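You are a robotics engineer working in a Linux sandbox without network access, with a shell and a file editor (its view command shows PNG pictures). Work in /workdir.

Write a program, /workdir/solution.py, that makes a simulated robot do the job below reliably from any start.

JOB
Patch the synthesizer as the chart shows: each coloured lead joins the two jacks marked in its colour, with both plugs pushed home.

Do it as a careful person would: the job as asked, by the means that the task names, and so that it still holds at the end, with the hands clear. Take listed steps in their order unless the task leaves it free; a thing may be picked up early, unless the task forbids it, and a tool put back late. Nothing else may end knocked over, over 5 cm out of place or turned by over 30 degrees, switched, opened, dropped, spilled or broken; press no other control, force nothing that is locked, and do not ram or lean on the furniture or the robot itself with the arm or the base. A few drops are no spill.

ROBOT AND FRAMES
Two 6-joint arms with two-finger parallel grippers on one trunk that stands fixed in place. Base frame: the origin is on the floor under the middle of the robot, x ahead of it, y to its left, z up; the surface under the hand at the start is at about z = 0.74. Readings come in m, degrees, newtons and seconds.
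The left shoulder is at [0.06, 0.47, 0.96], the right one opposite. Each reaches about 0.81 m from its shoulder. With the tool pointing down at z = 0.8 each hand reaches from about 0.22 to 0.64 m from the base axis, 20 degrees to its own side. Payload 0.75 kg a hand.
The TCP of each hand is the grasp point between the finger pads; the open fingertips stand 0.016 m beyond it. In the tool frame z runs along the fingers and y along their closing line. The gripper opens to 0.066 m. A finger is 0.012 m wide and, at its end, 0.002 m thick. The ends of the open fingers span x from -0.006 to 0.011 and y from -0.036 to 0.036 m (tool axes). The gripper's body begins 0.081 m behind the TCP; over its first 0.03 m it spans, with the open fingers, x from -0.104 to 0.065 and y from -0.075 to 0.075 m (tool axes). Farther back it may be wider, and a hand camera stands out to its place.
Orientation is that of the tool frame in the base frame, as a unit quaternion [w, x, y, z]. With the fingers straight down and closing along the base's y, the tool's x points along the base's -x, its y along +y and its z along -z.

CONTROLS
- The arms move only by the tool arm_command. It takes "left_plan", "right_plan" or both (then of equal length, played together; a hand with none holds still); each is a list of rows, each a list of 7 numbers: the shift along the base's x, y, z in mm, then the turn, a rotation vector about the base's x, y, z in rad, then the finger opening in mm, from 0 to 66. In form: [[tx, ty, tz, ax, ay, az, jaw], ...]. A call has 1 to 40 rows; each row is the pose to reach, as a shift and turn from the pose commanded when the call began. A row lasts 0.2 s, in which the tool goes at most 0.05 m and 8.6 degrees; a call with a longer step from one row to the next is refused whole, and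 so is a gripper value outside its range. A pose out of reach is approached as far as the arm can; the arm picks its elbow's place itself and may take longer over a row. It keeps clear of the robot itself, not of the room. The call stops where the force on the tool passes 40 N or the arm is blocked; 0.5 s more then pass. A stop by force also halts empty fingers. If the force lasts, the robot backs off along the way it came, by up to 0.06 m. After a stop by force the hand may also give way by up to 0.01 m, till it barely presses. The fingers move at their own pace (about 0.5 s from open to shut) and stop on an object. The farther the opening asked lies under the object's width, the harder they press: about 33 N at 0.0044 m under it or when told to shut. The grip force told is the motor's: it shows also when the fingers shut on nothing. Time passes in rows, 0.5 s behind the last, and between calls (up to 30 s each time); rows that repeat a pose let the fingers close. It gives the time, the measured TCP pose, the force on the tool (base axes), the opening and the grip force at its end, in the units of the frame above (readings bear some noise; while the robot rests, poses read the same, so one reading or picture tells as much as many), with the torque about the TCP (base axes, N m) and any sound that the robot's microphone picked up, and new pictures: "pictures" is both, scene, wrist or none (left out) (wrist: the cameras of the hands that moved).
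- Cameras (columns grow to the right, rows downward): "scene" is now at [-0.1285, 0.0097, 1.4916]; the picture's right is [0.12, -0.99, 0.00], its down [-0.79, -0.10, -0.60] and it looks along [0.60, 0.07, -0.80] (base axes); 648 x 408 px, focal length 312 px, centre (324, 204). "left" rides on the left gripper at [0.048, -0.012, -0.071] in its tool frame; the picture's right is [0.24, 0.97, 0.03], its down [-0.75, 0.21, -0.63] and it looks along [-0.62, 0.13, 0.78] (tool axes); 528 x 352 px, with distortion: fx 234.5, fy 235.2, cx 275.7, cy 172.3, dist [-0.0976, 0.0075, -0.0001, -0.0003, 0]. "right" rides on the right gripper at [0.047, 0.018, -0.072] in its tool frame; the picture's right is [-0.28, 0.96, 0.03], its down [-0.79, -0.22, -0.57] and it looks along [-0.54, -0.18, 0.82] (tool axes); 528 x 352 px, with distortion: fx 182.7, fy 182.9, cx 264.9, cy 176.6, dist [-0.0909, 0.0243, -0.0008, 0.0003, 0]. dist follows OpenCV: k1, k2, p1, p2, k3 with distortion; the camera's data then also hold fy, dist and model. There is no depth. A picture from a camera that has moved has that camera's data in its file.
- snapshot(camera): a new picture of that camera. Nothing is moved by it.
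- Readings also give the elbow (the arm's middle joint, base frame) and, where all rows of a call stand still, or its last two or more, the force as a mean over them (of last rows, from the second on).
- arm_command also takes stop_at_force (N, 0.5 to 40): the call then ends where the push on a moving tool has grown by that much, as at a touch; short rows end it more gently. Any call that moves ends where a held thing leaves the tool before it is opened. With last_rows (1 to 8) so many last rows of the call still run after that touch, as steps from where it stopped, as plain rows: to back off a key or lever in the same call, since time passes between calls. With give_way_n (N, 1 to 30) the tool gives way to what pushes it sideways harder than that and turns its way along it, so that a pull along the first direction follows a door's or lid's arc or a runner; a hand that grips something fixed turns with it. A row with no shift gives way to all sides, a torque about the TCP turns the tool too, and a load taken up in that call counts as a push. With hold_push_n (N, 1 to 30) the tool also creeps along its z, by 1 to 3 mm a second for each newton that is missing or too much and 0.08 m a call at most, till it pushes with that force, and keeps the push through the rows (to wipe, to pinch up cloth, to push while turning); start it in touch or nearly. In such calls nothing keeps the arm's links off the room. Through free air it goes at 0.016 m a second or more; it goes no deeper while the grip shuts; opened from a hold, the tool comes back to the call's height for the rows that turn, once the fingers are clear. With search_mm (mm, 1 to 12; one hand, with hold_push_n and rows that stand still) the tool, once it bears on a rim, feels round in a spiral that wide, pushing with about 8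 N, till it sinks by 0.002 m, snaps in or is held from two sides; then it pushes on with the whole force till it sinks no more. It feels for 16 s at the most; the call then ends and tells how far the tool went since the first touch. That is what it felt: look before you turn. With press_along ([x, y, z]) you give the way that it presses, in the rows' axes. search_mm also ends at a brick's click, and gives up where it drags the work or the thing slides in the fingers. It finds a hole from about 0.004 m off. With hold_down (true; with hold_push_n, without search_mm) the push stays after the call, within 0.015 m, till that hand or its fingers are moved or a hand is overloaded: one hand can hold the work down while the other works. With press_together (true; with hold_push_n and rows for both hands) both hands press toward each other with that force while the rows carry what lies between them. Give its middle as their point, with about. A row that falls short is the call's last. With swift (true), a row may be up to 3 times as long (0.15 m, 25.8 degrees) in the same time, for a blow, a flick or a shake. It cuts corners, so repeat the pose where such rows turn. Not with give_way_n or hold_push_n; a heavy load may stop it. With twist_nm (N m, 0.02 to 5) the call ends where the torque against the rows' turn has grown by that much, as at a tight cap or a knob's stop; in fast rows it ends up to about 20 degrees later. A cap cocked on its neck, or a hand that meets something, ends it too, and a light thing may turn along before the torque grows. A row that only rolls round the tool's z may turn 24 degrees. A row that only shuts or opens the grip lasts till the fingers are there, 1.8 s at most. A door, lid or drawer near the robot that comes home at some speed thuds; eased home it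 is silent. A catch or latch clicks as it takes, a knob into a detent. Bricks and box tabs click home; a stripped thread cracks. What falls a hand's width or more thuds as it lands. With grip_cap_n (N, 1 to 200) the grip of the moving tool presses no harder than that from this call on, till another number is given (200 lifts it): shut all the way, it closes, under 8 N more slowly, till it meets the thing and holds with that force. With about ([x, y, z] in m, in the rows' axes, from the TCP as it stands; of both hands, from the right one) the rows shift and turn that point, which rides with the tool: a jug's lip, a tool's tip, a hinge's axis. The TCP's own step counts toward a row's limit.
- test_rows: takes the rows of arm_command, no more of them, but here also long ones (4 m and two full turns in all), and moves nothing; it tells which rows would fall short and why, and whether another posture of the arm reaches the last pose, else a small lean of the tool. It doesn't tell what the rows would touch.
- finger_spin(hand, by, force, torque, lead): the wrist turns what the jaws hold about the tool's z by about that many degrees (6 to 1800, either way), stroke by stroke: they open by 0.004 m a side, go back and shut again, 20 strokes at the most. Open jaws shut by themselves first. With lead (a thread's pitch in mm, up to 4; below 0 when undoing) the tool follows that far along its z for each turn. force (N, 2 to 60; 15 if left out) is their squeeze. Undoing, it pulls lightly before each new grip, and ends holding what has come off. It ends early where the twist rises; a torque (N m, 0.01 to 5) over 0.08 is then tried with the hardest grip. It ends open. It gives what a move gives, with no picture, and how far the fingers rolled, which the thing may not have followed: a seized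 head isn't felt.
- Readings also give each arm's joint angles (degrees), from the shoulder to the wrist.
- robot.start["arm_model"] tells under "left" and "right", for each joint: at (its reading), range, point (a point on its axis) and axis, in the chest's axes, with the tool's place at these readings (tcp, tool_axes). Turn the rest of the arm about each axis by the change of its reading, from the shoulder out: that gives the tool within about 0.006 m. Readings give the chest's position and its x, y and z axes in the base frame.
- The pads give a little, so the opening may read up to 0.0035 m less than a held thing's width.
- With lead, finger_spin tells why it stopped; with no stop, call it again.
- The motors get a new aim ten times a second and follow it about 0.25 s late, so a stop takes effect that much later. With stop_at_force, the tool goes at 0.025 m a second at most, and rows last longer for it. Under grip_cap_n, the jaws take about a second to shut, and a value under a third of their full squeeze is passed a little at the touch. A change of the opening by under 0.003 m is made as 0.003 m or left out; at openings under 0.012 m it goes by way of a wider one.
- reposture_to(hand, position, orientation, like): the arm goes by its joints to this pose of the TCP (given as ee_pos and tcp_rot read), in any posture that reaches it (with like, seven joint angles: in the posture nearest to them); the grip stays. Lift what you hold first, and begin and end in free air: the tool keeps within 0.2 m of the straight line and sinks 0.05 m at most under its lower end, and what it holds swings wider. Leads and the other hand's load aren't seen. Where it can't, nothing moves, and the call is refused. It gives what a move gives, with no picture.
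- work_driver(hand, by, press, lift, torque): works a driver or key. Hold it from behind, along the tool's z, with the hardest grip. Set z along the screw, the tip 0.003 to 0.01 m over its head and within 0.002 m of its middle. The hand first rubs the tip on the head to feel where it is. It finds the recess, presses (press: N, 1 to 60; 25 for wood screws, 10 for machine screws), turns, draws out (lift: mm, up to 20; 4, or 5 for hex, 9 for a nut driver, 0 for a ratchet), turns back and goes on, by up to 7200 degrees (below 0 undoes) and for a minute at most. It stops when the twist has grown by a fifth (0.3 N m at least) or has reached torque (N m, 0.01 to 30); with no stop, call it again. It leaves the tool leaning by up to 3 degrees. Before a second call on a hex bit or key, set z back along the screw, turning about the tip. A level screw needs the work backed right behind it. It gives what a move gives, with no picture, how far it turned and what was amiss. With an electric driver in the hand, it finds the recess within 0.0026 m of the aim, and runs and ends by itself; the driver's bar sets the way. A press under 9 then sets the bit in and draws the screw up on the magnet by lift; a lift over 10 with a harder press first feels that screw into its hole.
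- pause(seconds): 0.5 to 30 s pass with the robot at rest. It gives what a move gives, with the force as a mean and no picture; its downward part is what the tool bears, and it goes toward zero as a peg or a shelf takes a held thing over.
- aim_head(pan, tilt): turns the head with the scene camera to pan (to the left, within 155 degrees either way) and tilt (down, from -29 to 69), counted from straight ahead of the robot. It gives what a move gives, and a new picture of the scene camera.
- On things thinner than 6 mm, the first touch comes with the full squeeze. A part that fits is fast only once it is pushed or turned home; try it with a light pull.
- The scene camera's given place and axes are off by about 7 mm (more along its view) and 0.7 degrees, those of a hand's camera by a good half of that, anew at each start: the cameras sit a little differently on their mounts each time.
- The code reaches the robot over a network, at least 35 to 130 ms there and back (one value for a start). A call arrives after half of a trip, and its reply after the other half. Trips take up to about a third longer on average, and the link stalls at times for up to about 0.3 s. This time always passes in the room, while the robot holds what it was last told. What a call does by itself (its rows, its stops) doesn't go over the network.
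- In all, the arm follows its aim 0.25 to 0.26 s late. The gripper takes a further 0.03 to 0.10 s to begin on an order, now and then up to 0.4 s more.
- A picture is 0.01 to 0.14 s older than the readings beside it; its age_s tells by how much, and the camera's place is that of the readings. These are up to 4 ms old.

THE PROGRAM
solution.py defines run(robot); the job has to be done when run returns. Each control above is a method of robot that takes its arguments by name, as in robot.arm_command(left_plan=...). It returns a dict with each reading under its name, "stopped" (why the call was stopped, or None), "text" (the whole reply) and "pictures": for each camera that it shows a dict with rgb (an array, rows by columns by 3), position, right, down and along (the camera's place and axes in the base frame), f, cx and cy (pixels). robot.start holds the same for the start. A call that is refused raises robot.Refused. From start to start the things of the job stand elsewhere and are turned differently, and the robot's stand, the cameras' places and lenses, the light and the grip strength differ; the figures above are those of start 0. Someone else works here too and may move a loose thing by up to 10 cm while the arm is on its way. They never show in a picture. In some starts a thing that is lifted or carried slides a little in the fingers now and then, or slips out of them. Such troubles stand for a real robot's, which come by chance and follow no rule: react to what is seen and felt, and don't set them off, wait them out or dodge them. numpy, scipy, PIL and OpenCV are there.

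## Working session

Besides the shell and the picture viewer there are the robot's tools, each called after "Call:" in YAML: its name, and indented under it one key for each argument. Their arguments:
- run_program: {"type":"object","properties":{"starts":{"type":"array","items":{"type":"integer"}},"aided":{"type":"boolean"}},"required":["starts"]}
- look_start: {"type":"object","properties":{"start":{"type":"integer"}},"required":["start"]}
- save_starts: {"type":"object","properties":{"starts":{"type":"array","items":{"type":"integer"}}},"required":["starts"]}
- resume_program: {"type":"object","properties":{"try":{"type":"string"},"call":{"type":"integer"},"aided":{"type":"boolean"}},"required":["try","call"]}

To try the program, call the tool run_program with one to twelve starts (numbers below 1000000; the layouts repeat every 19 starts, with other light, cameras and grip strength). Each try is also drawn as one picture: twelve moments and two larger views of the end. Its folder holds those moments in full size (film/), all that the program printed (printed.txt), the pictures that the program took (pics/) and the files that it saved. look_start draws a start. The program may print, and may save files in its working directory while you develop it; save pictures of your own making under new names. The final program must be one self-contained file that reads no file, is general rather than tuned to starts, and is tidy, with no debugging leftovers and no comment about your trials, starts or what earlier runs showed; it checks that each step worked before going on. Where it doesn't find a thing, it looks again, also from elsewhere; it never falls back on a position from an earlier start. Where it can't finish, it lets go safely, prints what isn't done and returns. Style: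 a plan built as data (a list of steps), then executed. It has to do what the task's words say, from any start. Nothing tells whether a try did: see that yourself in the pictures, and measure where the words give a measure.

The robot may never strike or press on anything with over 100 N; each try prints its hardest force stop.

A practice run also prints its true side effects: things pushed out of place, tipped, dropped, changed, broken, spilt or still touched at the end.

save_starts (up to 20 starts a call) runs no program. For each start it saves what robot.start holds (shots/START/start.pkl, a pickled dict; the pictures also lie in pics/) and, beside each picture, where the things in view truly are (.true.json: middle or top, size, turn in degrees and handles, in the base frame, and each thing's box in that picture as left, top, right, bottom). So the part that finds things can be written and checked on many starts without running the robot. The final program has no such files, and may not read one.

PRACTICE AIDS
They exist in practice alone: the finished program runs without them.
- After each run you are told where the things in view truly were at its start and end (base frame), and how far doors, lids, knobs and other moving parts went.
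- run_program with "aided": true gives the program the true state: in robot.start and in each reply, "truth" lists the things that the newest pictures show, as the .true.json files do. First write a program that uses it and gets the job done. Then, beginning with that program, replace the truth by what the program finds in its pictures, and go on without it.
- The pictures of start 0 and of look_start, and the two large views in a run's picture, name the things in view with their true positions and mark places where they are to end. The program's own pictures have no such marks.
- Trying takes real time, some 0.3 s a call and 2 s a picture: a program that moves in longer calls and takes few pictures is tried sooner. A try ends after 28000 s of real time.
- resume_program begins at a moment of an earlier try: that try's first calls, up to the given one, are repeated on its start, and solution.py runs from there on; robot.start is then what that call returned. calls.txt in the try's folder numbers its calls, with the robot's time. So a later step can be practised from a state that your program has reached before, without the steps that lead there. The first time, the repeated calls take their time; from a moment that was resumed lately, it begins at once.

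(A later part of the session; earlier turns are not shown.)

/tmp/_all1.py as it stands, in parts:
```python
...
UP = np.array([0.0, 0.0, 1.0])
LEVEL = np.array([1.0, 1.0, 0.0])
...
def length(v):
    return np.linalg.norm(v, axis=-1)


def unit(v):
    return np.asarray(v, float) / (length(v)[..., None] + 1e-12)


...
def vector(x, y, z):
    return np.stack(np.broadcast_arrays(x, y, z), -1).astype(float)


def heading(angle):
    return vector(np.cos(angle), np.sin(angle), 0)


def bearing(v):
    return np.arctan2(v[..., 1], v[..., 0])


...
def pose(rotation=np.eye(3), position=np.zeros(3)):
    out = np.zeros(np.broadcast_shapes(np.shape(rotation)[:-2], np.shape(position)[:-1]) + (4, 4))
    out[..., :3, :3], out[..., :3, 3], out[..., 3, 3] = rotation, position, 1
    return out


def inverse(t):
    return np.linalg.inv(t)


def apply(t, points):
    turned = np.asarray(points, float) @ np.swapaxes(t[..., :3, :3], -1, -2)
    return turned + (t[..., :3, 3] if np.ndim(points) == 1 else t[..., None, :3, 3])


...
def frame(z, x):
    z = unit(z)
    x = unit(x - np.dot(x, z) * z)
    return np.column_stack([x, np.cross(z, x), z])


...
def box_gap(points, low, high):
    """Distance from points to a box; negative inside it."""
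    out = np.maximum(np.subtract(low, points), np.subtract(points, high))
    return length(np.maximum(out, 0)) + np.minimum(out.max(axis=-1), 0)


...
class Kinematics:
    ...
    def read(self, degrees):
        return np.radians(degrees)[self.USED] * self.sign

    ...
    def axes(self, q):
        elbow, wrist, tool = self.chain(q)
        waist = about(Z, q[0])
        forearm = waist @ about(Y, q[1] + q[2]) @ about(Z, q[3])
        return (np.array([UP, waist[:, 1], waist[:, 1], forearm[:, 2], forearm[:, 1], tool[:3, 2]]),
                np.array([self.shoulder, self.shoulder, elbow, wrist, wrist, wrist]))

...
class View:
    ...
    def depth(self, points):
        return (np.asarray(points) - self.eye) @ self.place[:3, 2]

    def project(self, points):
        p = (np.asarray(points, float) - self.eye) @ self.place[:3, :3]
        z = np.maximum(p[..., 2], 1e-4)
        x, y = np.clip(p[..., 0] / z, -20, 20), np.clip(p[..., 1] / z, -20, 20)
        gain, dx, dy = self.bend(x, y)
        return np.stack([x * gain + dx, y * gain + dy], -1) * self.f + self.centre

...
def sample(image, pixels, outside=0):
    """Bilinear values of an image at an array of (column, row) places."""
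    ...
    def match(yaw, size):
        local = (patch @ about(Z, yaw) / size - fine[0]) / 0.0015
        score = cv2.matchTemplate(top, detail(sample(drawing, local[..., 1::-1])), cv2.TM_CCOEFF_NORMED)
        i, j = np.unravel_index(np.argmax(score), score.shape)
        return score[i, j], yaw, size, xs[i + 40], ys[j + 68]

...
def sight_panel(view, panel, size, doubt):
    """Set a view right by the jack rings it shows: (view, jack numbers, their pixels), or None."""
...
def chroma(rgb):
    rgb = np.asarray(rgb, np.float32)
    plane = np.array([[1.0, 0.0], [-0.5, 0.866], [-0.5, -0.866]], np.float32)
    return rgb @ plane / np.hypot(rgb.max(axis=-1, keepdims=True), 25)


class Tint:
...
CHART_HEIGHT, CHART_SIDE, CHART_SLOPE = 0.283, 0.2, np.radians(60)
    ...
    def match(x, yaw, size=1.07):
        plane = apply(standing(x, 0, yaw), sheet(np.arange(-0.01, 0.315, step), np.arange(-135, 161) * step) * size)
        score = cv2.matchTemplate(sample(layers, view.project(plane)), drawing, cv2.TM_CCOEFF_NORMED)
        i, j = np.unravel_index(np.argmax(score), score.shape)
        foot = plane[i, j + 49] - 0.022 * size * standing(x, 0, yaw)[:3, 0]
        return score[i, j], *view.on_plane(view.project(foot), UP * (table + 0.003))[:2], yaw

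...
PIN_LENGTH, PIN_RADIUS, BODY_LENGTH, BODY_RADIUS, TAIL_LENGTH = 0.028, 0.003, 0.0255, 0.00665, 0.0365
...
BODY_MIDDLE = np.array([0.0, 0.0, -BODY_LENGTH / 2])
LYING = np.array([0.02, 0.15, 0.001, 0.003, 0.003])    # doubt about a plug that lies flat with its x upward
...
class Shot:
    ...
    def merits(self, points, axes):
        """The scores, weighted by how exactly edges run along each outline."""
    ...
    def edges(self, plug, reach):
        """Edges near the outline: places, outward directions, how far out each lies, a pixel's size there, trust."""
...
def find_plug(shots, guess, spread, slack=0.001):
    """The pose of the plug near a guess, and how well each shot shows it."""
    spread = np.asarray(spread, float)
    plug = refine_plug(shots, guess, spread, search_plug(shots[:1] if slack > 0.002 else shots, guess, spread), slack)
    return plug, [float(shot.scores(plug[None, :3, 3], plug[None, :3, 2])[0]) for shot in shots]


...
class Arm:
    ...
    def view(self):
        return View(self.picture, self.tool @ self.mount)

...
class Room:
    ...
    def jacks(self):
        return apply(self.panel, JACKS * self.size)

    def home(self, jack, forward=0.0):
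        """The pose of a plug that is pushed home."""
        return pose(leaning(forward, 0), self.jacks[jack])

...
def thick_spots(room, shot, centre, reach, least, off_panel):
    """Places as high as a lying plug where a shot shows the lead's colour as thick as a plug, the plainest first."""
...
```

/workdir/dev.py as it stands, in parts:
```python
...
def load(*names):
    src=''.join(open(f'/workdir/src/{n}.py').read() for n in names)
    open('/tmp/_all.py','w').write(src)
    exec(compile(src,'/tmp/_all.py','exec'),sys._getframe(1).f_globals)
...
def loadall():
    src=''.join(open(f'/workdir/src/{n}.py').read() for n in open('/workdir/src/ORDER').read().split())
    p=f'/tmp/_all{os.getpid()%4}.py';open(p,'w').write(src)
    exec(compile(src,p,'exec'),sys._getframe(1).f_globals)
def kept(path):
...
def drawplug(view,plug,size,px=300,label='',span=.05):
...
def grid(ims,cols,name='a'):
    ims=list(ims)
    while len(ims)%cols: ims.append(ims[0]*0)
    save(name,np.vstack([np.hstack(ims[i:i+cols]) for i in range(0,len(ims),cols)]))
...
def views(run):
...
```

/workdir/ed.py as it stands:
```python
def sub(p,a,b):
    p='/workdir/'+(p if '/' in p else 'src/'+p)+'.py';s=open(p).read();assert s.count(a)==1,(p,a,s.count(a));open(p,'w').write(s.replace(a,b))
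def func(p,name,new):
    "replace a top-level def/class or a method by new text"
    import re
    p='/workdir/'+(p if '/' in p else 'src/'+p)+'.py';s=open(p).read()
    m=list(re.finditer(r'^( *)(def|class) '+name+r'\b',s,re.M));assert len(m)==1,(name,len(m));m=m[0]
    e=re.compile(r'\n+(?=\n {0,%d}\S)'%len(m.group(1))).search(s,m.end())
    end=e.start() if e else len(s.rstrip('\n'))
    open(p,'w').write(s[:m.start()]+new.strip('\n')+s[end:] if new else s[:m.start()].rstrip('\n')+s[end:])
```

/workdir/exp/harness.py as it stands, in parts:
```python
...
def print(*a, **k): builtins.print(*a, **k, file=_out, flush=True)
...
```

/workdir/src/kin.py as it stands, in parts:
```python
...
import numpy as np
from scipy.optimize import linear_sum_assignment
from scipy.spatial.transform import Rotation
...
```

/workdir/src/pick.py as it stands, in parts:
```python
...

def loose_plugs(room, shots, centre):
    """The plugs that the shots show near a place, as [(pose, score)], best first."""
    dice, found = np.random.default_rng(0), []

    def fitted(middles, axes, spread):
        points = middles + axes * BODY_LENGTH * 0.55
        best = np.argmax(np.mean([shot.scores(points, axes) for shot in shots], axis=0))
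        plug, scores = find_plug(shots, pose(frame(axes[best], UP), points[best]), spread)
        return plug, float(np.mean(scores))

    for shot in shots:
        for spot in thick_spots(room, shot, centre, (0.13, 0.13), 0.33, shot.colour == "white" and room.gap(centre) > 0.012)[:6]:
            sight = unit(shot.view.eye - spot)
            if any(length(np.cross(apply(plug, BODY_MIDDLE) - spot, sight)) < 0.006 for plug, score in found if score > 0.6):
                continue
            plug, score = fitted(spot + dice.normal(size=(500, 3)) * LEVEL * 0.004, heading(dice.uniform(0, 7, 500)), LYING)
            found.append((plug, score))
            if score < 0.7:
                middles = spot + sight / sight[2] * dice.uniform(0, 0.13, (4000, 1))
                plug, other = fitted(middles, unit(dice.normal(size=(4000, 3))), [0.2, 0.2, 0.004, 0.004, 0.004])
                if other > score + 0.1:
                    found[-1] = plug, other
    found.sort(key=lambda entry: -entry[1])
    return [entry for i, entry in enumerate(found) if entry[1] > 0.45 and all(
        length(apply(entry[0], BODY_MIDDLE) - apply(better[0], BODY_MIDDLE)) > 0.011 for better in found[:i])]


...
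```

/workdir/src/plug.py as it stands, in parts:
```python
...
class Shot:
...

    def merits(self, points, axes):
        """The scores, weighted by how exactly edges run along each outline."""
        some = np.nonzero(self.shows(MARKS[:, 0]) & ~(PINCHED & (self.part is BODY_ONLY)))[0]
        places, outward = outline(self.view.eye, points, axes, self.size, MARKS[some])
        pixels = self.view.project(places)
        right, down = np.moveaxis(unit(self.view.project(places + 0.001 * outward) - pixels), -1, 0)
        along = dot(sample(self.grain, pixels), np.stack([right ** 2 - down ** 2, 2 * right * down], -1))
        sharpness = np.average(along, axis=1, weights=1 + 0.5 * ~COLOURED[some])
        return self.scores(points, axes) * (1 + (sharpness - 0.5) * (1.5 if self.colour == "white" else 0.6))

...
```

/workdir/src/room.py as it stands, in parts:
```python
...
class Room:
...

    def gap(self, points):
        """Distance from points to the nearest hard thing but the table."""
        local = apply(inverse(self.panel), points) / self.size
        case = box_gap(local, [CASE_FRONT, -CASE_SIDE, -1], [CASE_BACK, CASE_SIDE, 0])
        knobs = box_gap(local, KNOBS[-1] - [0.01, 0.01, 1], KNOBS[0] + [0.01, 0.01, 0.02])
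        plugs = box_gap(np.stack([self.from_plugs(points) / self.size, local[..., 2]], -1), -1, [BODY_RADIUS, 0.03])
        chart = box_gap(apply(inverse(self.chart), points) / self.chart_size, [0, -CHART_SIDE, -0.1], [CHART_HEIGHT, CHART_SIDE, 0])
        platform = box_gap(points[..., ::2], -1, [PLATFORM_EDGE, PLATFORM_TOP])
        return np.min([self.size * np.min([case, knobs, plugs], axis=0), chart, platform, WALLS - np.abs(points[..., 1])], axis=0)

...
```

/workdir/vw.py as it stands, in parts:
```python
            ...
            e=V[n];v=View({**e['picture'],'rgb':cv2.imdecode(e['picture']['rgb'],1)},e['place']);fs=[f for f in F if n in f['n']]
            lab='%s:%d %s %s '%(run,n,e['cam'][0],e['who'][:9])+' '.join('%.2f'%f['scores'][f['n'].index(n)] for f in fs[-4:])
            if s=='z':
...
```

View /workdir/v/a.png

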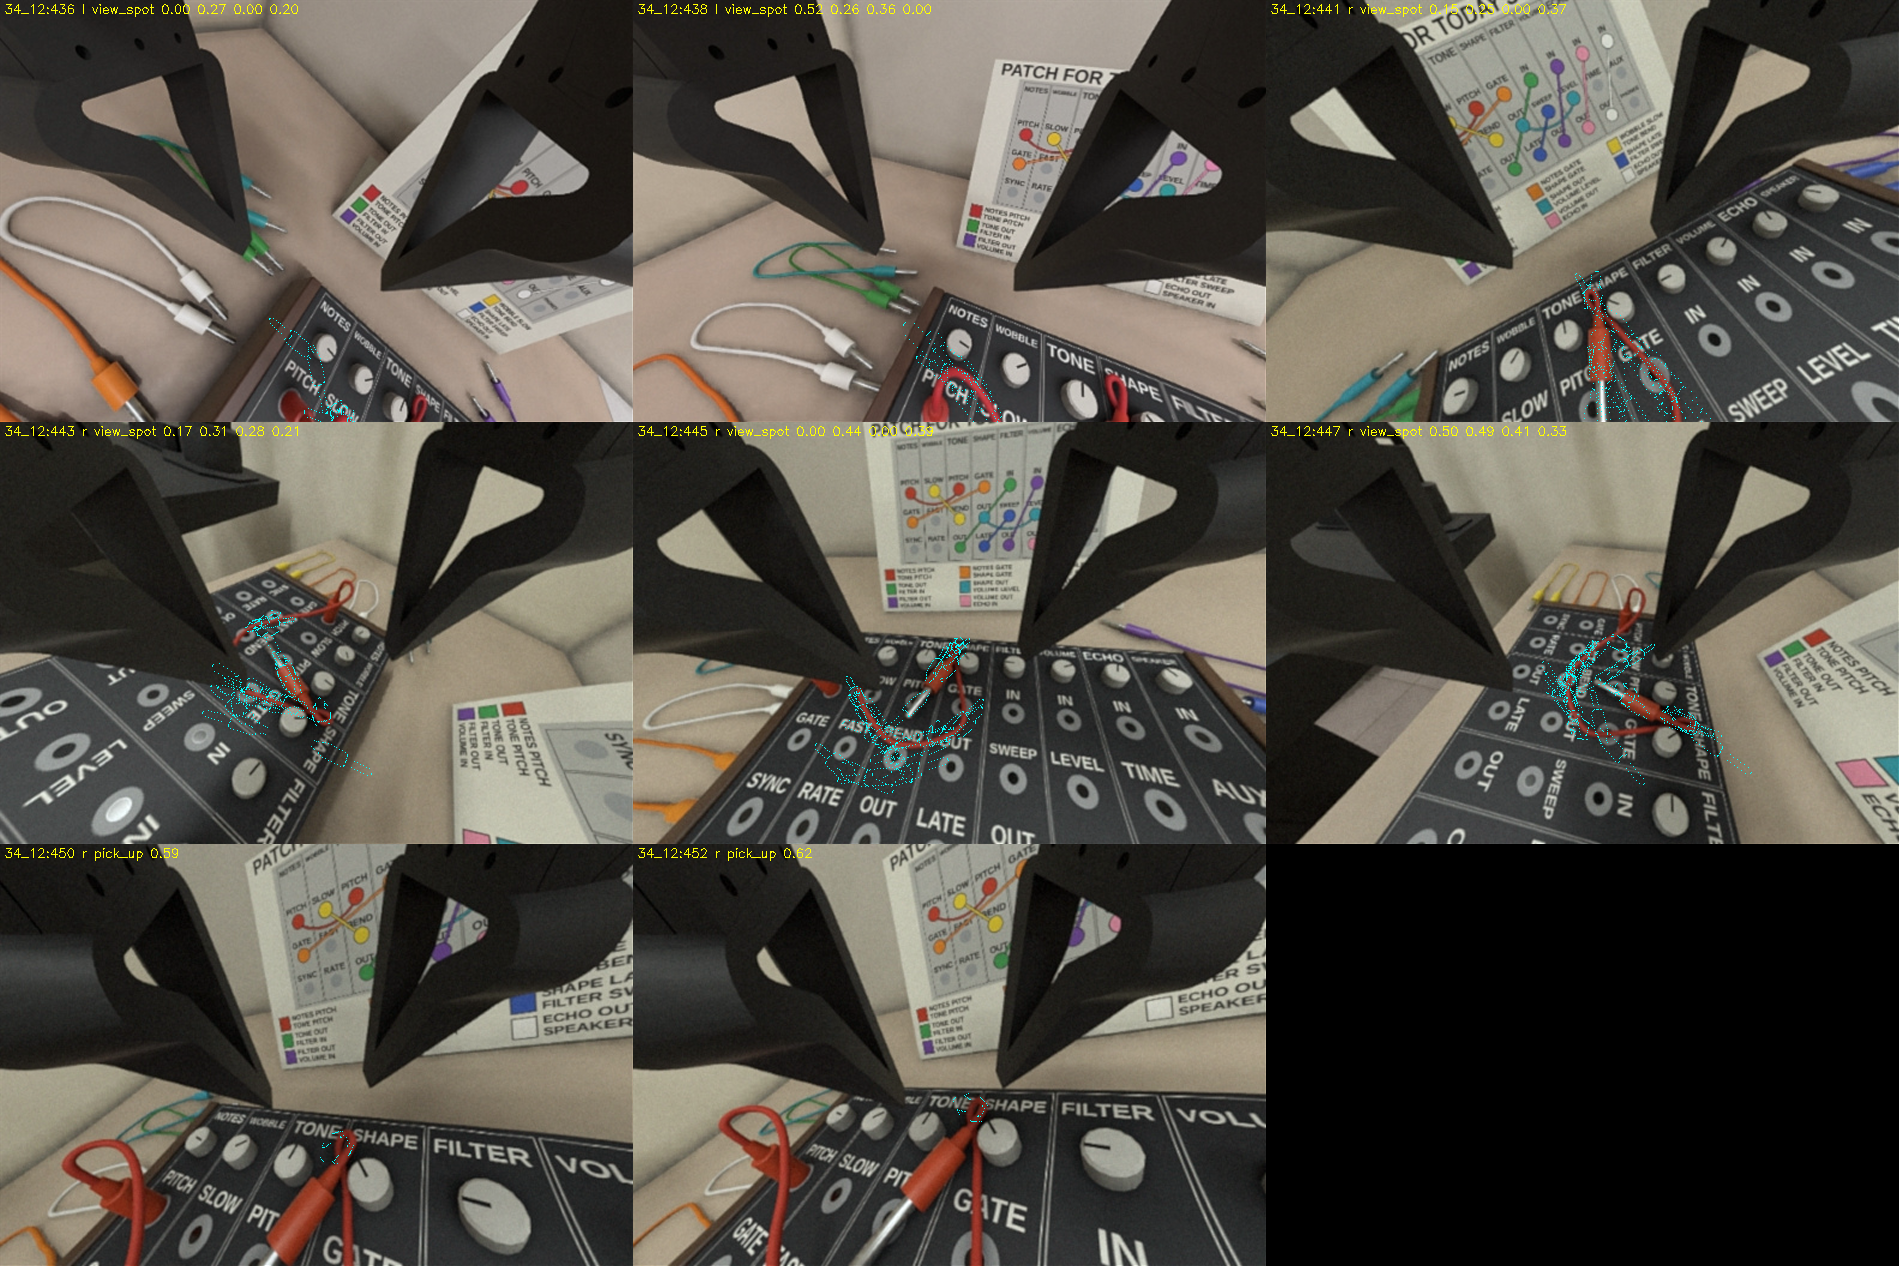

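```bash
cd /workdir && cat > w1.py <<'E'
from dev import *
loadall()
V,F=pickle.load(open('runs/034_start12/views.pkl','rb'))
shot,V,F,rig=views('34_12')
room=rig.room
ims=[]
for n in (441,443,445,447):
    s=shot(n,None,'red',1)
    ims+= [s.view.rgb[::-1,::-1], np.dstack([(s.like*255).astype(np.uint8)]*3)[::-1,::-1]]
grid(ims,4)
for t in [a.tint for a in rig.arms]+[rig.head_tint]: print(t.gain,np.degrees(bearing(t.leads[:2])),t.hues.astype(int))
for n in (436,445,452):
  s=shot(n,None,'red',1);c=chroma(s.image*s.tint.gain);c=c[length(c)>.45];print(np.histogram(np.degrees(bearing(c)),20,(-15,45))[0])
E
python w1.py
```

```text
[1.0002 1.0029 0.997 ] [ 0.4682 20.4287] [   1    4    4    2    4    2    2    5    4    8    6   10   14   37  109  269   99   46  124  118   58   31   19    8    2    4    2    1    1   14   45   75  126  235  865 1693  541  819 1573
 1407  233    6    7    2   13   19   25   20   31   24   19   14    4   15   39   79  240  320  403  526]
[1.0018 0.9841 1.0146] [ 6.4682 26.4287] [   3    2    1    2    5    1    2    5    3    7   16    5   11   13   11   14   16   25   28   54  158  338  499  542  651 1449 1159  618  286  192   96   33   18   14    4    2    4   20   49
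   54   69   44  167  484  165   14    3    1    3    1    1    1    1    1    1    1    1    2    2    3]
[0.9731 0.9959 1.0328] [ 0.4682 20.4287] [  1   1   1   1   1   1   1   1   1   1   2   1   1   1   1   2  13   7  39  26  26  16  18  16  14  30  22  13   3   2   1  11  64 155 286 333 297 264  86  58  34   8   3   2   1   1   1   1   1
   2   1   1   1   1   1   1   5   8  16  15]
[  0   0   2  79 358 251 331   0   0   1  33 503 856 740   9   0   0   0   0   0]
[  0   0   0   0   0  21 845 416 539  34   1   0   0 334 539 319   0   0   0   1]
[   0    0    0    0    1   48 2153 1297 2534   87   11    0   10  249  143    0    0    0    4    9]
```

View /workdir/v/a.png

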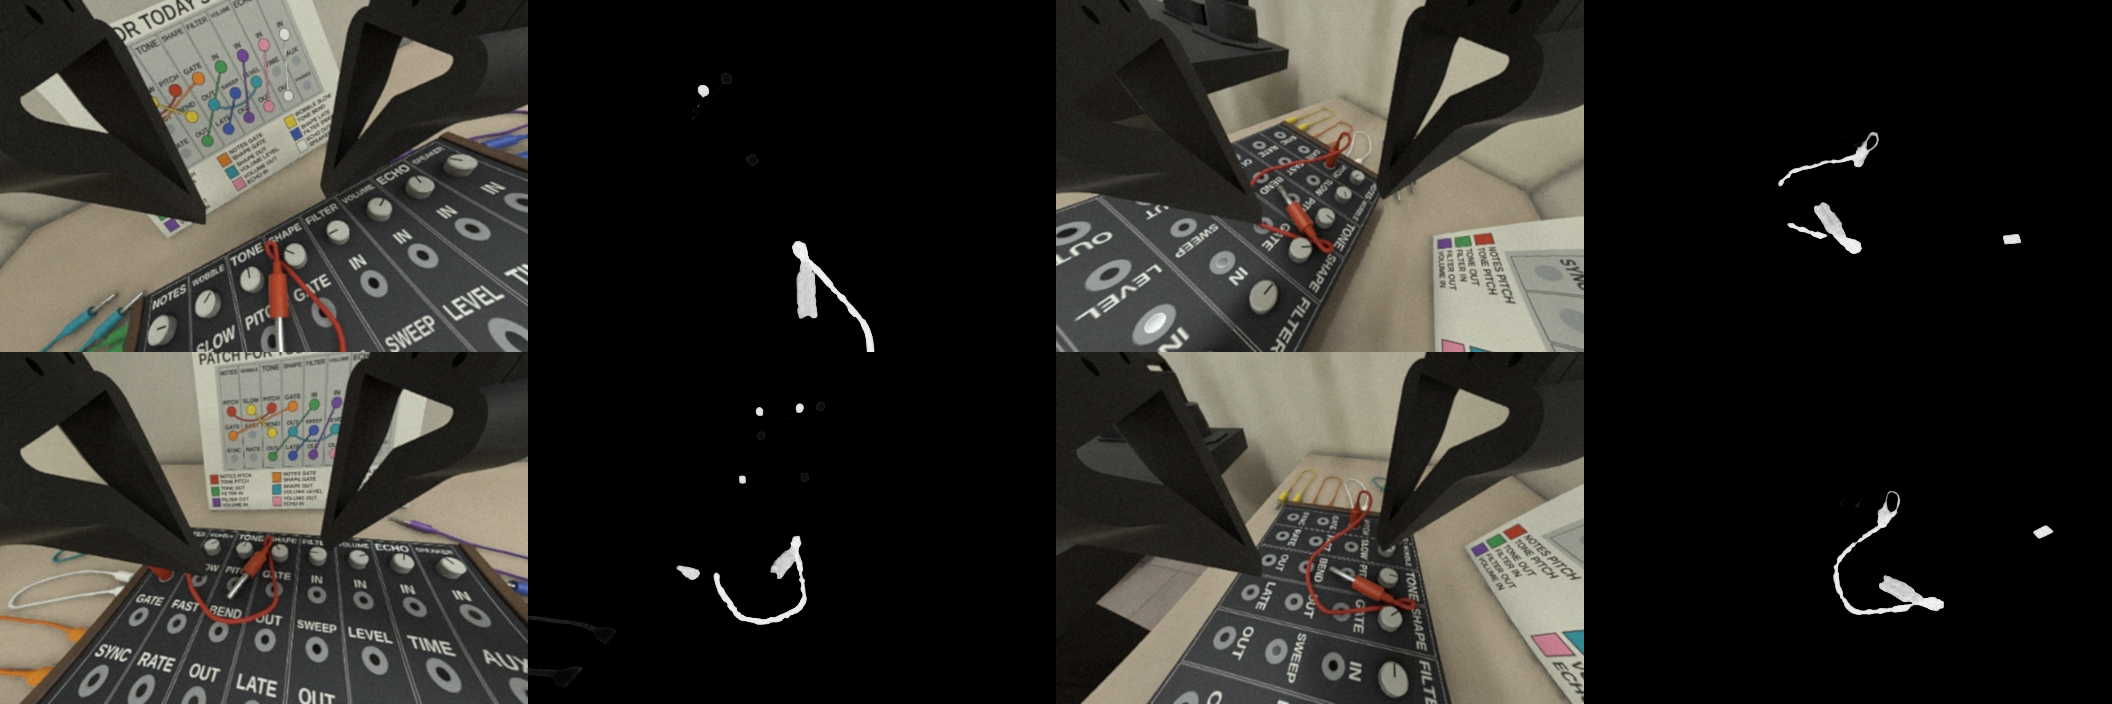

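```bash
cd /workdir && cp -r src src_034 && python - <<'E'
from ed import *
sub('kin','from scipy.optimize','from scipy.ndimage import maximum_filter\nfrom scipy.optimize')
func('pick','loose_plugs','''
def raised_spots(room, shots, centre):
    """Places at any height where all shots show the lead's colour as thick as a plug, the plainest first."""
    steps = np.arange(-0.11, 0.11, 0.003)
    points = centre * LEVEL + vector(steps[:, None, None], steps[:, None], room.table + np.arange(0.006, 0.15, 0.003))
    radii = np.array([sample(cv2.distanceTransform(np.uint8(shot.like > 0.45), cv2.DIST_L2, 5), shot.view.project(points))
                      * shot.view.depth(points) / shot.view.f[0] for shot in shots]) / (BODY_RADIUS * room.size)
    least = radii.min(axis=0)
    peaks = (least >= maximum_filter(least, 5)) & (least > 0.55) & (radii.max(axis=0) < 1.6)
    spots = points[peaks][np.argsort(np.abs(least[peaks] - 1))]
    return spots[apply(inverse(room.chart), spots)[:, 2] > 0.01]


def loose_plugs(room, shots, centre):
    """The plugs that the shots show near a place, as [(pose, score)], best first."""
    dice, found = np.random.default_rng(0), []

    def fit(spot, axes, spread):
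        if all(length(apply(plug, BODY_MIDDLE) - spot) > 0.007 for plug, score in found if score > 0.65):
            points = spot + axes * BODY_LENGTH * 0.55 + dice.normal(size=axes.shape) * spread[:1:-1] * 1.3
            best = np.argmax(np.mean([shot.scores(points, axes) for shot in shots], axis=0))
            plug, scores = find_plug(shots, pose(frame(axes[best], UP), points[best]), spread)
            if room.anchor is None or length(apply(plug, BODY_MIDDLE) - apply(room.home(room.anchor), BODY_MIDDLE)) > 0.015:
                found.append((plug, float(np.mean(scores) if spread is LYING else np.mean(scores) - 0.5 * np.std(scores) - 0.03)))

    for shot in shots:
        for spot in thick_spots(room, shot, centre, (0.13, 0.13), 0.33, True)[:6]:
            fit(spot, heading(dice.uniform(0, 7, 500)), LYING)
    if all(score < 0.75 for _, score in found):
        for spot in raised_spots(room, shots, centre)[:10]:
            fit(spot, unit(dice.normal(size=(3000, 3))), np.array([0.2, 0.2, 0.003, 0.003, 0.003]))
    found.sort(key=lambda entry: -entry[1])
    return [entry for i, entry in enumerate(found) if entry[1] > 0.45 and all(
        length(apply(entry[0], BODY_MIDDLE) - apply(better[0], BODY_MIDDLE)) > 0.011 for better in found[:i])]
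''')
sub('pick','''    return spots[apply(inverse(room.chart), spots)[:, 2] > 0.01]''','''    return spots[room.chart_gap(spots) > 0.005]''')
sub('room','''        chart = box_gap(apply(inverse(self.chart), points) / self.chart_size, [0, -CHART_SIDE, -0.1], [CHART_HEIGHT, CHART_SIDE, 0])
        platform''','''        chart, platform''')
sub('room','''chart, platform = box_gap(points[..., ::2]''','''chart, platform = self.chart_gap(points), box_gap(points[..., ::2]''')
sub('room','''    def gap(self, points):''','''    def chart_gap(self, points):
        return box_gap(apply(inverse(self.chart), points) / self.chart_size, [0, -CHART_SIDE, -0.1], [CHART_HEIGHT, CHART_SIDE, 0])

    def gap(self, points):''')
E
cat > w4.py <<'E'
from dev import *
loadall()
import glob,re,time
ims=[]
for d in sorted(glob.glob('runs/0[23][0-9]_start*')):
    if not os.path.exists(d+'/views.pkl') or int(d[5:8])<22: continue
    r='%d_%s'%(int(d[5:8]),d.split('start')[1])
    L=[]
    for l in open(d+'/out.txt'):
        m=re.match(r'\[(\d+) t=\d+\]   loose (.*)',l)
        if m:
            e=eval(m[2])
            if not e or e[0][1]<.68 or int(e[0][0].split()[2])>770: L.append((int(m[1]),e))
    if not L: continue
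    try: shot,V,F,rig=views(r)
    except Exception as e: print(r,e);continue
    for n,e in L[:4]:
        ns=[k for k in V if V[k]['who']=='view_spot' and k<=n][-2:]
        st=[p for p in sorted(glob.glob(d+'/state_*'),key=lambda p:int(p.split('_')[-1][:-4])) if int(p.split('_')[-1][:-4])<=n][-1]
        room=kept('/workdir/'+st)[0].room;room.lead=V[n]['colour']
        ss=[shot(k,None,None,1) for k in ns]
        c=np.mean([V[k]['tool'][:3,3]+V[k]['tool'][:3,2]*.115 for k in ns],0);t=time.time()
        new=loose_plugs(room,ss,c)
        print(r,n,room.lead,e[:2],'->',[((p[:3,3]*1e3).round().astype(int).tolist(),round(s,2)) for p,s in new[:2]],'%.1f'%(time.time()-t))
        if new: ims+=[drawplug(s.view,new[0][0],room.size,160,'%s:%d %.2f'%(r,n,new[0][1])) for s in ss]
grid(ims,12)
E
timeout 570 python w4.py
```

```text
23_0 107 red [] -> [] 0.0
23_0 111 red [] -> [] 0.0
23_0 115 red [] -> [] 0.0
23_0 119 red [] -> [] 0.8
28_2 174 orange [] -> [] 0.7
28_2 359 orange [('478 175 867', False, 0.55), ('485 198 880', False, 0.48)] -> [([482, 168, 858], 0.51)] 0.5
28_2 363 orange [] -> [] 0.4
28_2 367 orange [] -> [] 2.0
28_3 227 orange [] -> [] 0.0
28_6 184 orange [] -> [] 1.2
29_0 867 pink [] -> [] 0.0
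29_2 183 orange [] -> [] 1.1
29_2 187 orange [] -> [] 0.2
29_2 191 orange [] -> [] 0.2
29_2 952 white [('379 251 829', False, 0.69), ('381 80 794', False, 0.52)] -> [([450, 133, 898], 0.67), ([367, 229, 870], 0.46)] 2.7
29_6 181 orange [] -> [] 1.1
29_8 697 teal [] -> [] 0.0
30_0 238 orange [('387 384 744', 0.67), ('437 349 744', 0.63)] -> [([387, 384, 744], 0.66), ([437, 348, 744], 0.63)] 1.6
30_1 181 orange [('364 310 747', 0.66), ('340 256 746', 0.61)] -> [([364, 310, 744], 0.65), ([340, 257, 747], 0.62)] 1.6
30_10 309 yellow [] -> [] 0.0
30_10 313 yellow [] -> [] 0.0
30_10 317 yellow [] -> [] 0.0
30_10 321 yellow [] -> [] 0.0
30_12 80 red [('308 -305 754', 0.64), ('361 -309 754', 0.62)] -> [([308, -305, 754], 0.64), ([361, -309, 755], 0.62)] 1.8
30_3 180 orange [('425 323 755', 0.61), ('449 309 755', 0.58)] -> [([425, 323, 754], 0.6), ([449, 309, 754], 0.57)] 1.4
30_3 184 orange [] -> [([746, 68, 892], 0.54)] 0.3
30_4 845 pink [('346 -229 744', 0.67), ('285 -241 743', 0.64)] -> [([345, -229, 744], 0.67), ([285, -241, 744], 0.64)] 1.6
30_4 982 white [] -> [([486, 299, 745], 0.7), ([504, 310, 742], 0.67)] 1.2
30_4 986 white [] -> [] 1.1
30_4 990 white [] -> [([486, 297, 743], 0.69), ([466, 318, 767], 0.6)] 1.0
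34_12 438 red [('507 105 862', 0.47)] -> [] 0.3
34_12 443 red [('522 -15 828', 0.63), ('477 13 826', 0.49)] -> [([520, -15, 831], 0.59), ([480, 14, 817], 0.49)] 0.5
34_12 447 red [('517 -15 830', 0.54), ('472 -10 858', 0.47)] -> [([516, -15, 829], 0.58), ([482, 14, 813], 0.53)] 1.3
34_12 465 red [] -> [] 0.5
```

View /workdir/v/a.png

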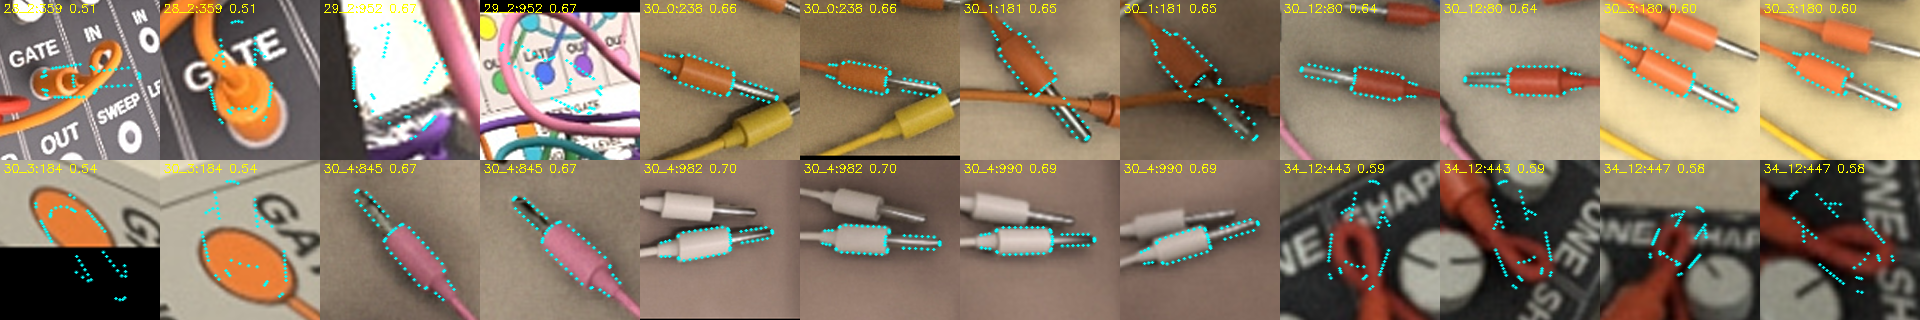

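```bash
cd /workdir && python - <<'E'
s=open('w4.py').read()
s=s.replace("        print(r,n,room.lead,e[:2],'->',[((p[:3,3]*1e3).round().astype(int).tolist(),round(s,2)) for p,s in new[:2]],'%.1f'%(time.time()-t))","""        for p,sc in new[:3]:
            a=(p[None,:3,3],p[None,:3,2]);k=1.5 if room.lead=='white' else .6
            print(r,n,room.lead,(p[:3,3]*1e3).round(),'%.2f'%sc,'sc',np.round([s.scores(*a)[0] for s in ss],2),'sharp',np.round([(s.merits(*a)[0]/s.scores(*a)[0]-1)/k+.5 for s in ss],2),'trust',np.round([s.edges(p,1.0)[4].mean() for s in ss],2))""")
open('w4.py','w').write(s)
E
timeout 570 python w4.py
```

```text
28_2 359 orange [482. 168. 858.] 0.51 sc [0.54 0.54] sharp [0.34 0.3 ] trust [0.29 0.26]
29_2 952 white [450. 133. 898.] 0.67 sc [0.75 0.68] sharp [ 0.31 -0.06] trust [0.46 0.3 ]
29_2 952 white [367. 229. 870.] 0.46 sc [0.48 0.53] sharp [0.11 0.17] trust [0.22 0.21]
29_2 952 white [382.  79. 880.] 0.45 sc [0.51 0.48] sharp [0.09 0.1 ] trust [0.21 0.24]
30_0 238 orange [387. 384. 744.] 0.66 sc [0.54 0.78] sharp [0.53 0.39] trust [0.52 0.26]
30_0 238 orange [437. 348. 744.] 0.63 sc [0.57 0.7 ] sharp [0.52 0.3 ] trust [0.45 0.27]
30_1 181 orange [364. 310. 744.] 0.65 sc [0.67 0.63] sharp [0.43 0.44] trust [0.49 0.31]
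30_1 181 orange [340. 257. 747.] 0.62 sc [0.57 0.67] sharp [0.81 0.46] trust [0.63 0.33]
30_12 80 red [ 308. -305.  754.] 0.64 sc [0.61 0.67] sharp [0.44 0.75] trust [0.43 0.56]
30_12 80 red [ 361. -309.  755.] 0.62 sc [0.6  0.63] sharp [0.49 0.75] trust [0.4  0.55]
30_3 180 orange [425. 323. 754.] 0.60 sc [0.45 0.76] sharp [0.59 0.57] trust [0.59 0.5 ]
30_3 180 orange [449. 309. 754.] 0.57 sc [0.44 0.69] sharp [0.61 0.52] trust [0.58 0.44]
30_3 180 orange [433. 354. 766.] 0.46 sc [0.48 0.5 ] sharp [-0.04  0.32] trust [0.25 0.23]
30_3 184 orange [746.  68. 892.] 0.54 sc [0.56 0.59] sharp [0.14 0.18] trust [0.21 0.28]
30_4 845 pink [ 345. -229.  744.] 0.67 sc [0.64 0.69] sharp [0.64 0.78] trust [0.45 0.47]
30_4 845 pink [ 285. -241.  744.] 0.64 sc [0.66 0.62] sharp [0.59 0.62] trust [0.48 0.35]
30_4 982 white [486. 299. 745.] 0.70 sc [0.78 0.62] sharp [0.77 0.69] trust [0.56 0.43]
30_4 982 white [504. 310. 742.] 0.67 sc [0.79 0.56] sharp [0.61 0.55] trust [0.57 0.29]
30_4 982 white [498. 308. 763.] 0.47 sc [0.63 0.45] sharp [0.44 0.22] trust [0.28 0.2 ]
30_4 990 white [486. 297. 743.] 0.69 sc [0.78 0.6 ] sharp [0.75 0.49] trust [0.6  0.41]
30_4 990 white [466. 318. 767.] 0.60 sc [0.69 0.6 ] sharp [0.53 0.36] trust [0.38 0.33]
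34_12 443 red [520. -15. 831.] 0.59 sc [0.66 0.61] sharp [0.14 0.16] trust [0.33 0.19]
34_12 443 red [480.  14. 817.] 0.49 sc [0.58 0.5 ] sharp [0.48 0.45] trust [0.42 0.41]
34_12 447 red [516. -15. 829.] 0.58 sc [0.63 0.6 ] sharp [0.18 0.22] trust [0.37 0.17]
34_12 447 red [482.  14. 813.] 0.53 sc [0.58 0.56] sharp [0.48 0.52] trust [0.4  0.43]
```

```bash
cd /workdir && python - <<'E'
from ed import *
sub('plug','def merits(self, points, axes):','def merits(self, points, axes, strict=False):')
sub('plug','(1.5 if self.colour == "white" else 0.6))','(1.5 if strict or self.colour == "white" else 0.6))')
sub('pick','''            plug, scores = find_plug(shots, pose(frame(axes[best], UP), points[best]), spread)
''','''            plug = find_plug(shots, pose(frame(axes[best], UP), points[best]), spread)[0]
            scores = [shot.merits(plug[None, :3, 3], plug[None, :3, 2], strict=True) for shot in shots]
''')
sub('pick','''float(np.mean(scores) if spread is LYING else np.mean(scores) - 0.5 * np.std(scores) - 0.03)))''','''np.mean(scores) - (0.5 * np.std(scores) + 0.03) * (spread is not LYING)))''')
sub('pick','if entry[1] > 0.45 and all(','if entry[1] > 0.4 and all(')
E
cat > cn.py <<'E'
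from dev import *
loadall()
import glob,re
rows=[]
for d in sorted(glob.glob('runs/029_start*')+glob.glob('runs/030_start*')+glob.glob('runs/034_start*')):
    r='%d_%s'%(int(d[5:8]),d.split('start')[1]);shot,V,F,rig=views(r)
    txt=open(d+'/out.txt').read()
    for m in re.finditer(r'\[(\d+) t=\d+\] PLUG_IN (\w+) (\w+) (\d+)(.*?)(?=CHECKPOINT|\Z)',txt,re.S):
        ns=re.findall(r'\[(\d+) t=\d+\]   rings see_jacks',m[5])
        if not ns: continue
        n=int(ns[-1]);room=kept('/workdir/%s/state_%s.bin'%(d,m[1]))[0].room
        s=shot(n);seen=sight_panel(s.view,room.panel,room.size,(.005,.003));v=seen[0] if seen else s.view
        out=[]
        for rad_ in (.006,.009,.012):
            pts=room.jacks[int(m[4])]+UP*.002+heading(np.arange(40)*np.pi/20)*rad_*room.size
            c=sample(s.image,v.project(pts))*s.tint.gain
            out.append(np.mean((length(chroma(c))>.25)&(c.max(1)>35)))
        rows.append((out[::-1],r,n,m[3],m[4],'NOT' if 'NOT SN' in m[5] else '',m[5].count('@ deep'),m[5].count('@ press'),v,room.jacks[int(m[4])]))
print(len(rows));ims=[]
for o in sorted(rows,key=lambda o:-sum(o[0])):
    if sum(o[0]) or o[5] or o[7]>9:
        print(np.round(o[0][::-1],2),*o[1:8]);v=o[8];c=v.project(o[9]+UP*.008);k=-1.8
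        im=cv2.warpAffine(v.rgb,np.array([[k,0,90-k*c[0]],[0,k,90-k*c[1]]]),(180,180),flags=cv2.INTER_CUBIC);cv2.putText(im,'%s:%d %s'%(o[1],o[2],o[5]),(3,12),0,.4,(255,255,0),1);ims.append(im)
grid(ims,10)
E
timeout 570 python cn.py
```

```text
113
[0.75 0.68 0.48] 30_0 462 yellow 1  1 10
[0.68 0.68 0.52] 29_2 465 green 18  1 7
[0.7  0.6  0.32] 29_0 811 teal 11  1 11
[0.15 0.52 0.6 ] 29_8 791 teal 11  1 8
[0.48 0.5  0.3 ] 30_1 366 yellow 1  1 6
[0.45 0.48 0.28] 30_3 159 red 2  1 7
[0.5  0.42 0.28] 30_4 815 teal 11 NOT 1 17
[0.48 0.35 0.35] 30_4 352 yellow 1  1 8
[0.42 0.45 0.28] 30_3 357 yellow 1  1 7
[0.55 0.32 0.22] 29_5 766 teal 11  1 6
[0.28 0.48 0.35] 34_12 364 red 2 NOT 6 24
[0.52 0.32 0.22] 34_12 288 red 2 NOT 1 16
[0.35 0.4  0.25] 29_0 380 yellow 10  1 7
[0.22 0.32 0.38] 29_0 702 purple 20  1 7
[0.42 0.3  0.18] 29_0 260 orange 3  2 13
[0.18 0.32 0.35] 29_0 849 teal 13  1 6
[0.38 0.25 0.18] 29_0 604 blue 19  1 7
[0.28 0.25 0.2 ] 29_2 657 purple 20 NOT 1 16
[0.   0.28 0.32] 29_2 768 teal 11  1 7
[0.15 0.25 0.15] 30_4 389 yellow 10  1 7
[0.  0.2 0.3] 29_8 483 green 4  1 7
[0.28 0.15 0.08] 30_4 954 pink 21 NOT 1 14
[0.1  0.18 0.15] 30_12 201 red 2 NOT 1 15
[0.  0.  0.4] 30_3 389 yellow 10  1 6
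[0.   0.08 0.22] 29_8 584 blue 12  1 8
[0.   0.   0.18] 30_0 333 orange 8  1 5
[0.   0.   0.05] 29_0 738 purple 5  1 8
[0. 0. 0.] 29_2 132 red 0  1 10
[0. 0. 0.] 29_5 124 red 0  1 10
[0. 0. 0.] 29_8 544 blue 19  2 10
[0. 0. 0.] 30_0 504 yellow 10  1 10
[0. 0. 0.] 30_4 456 green 4  1 10
```

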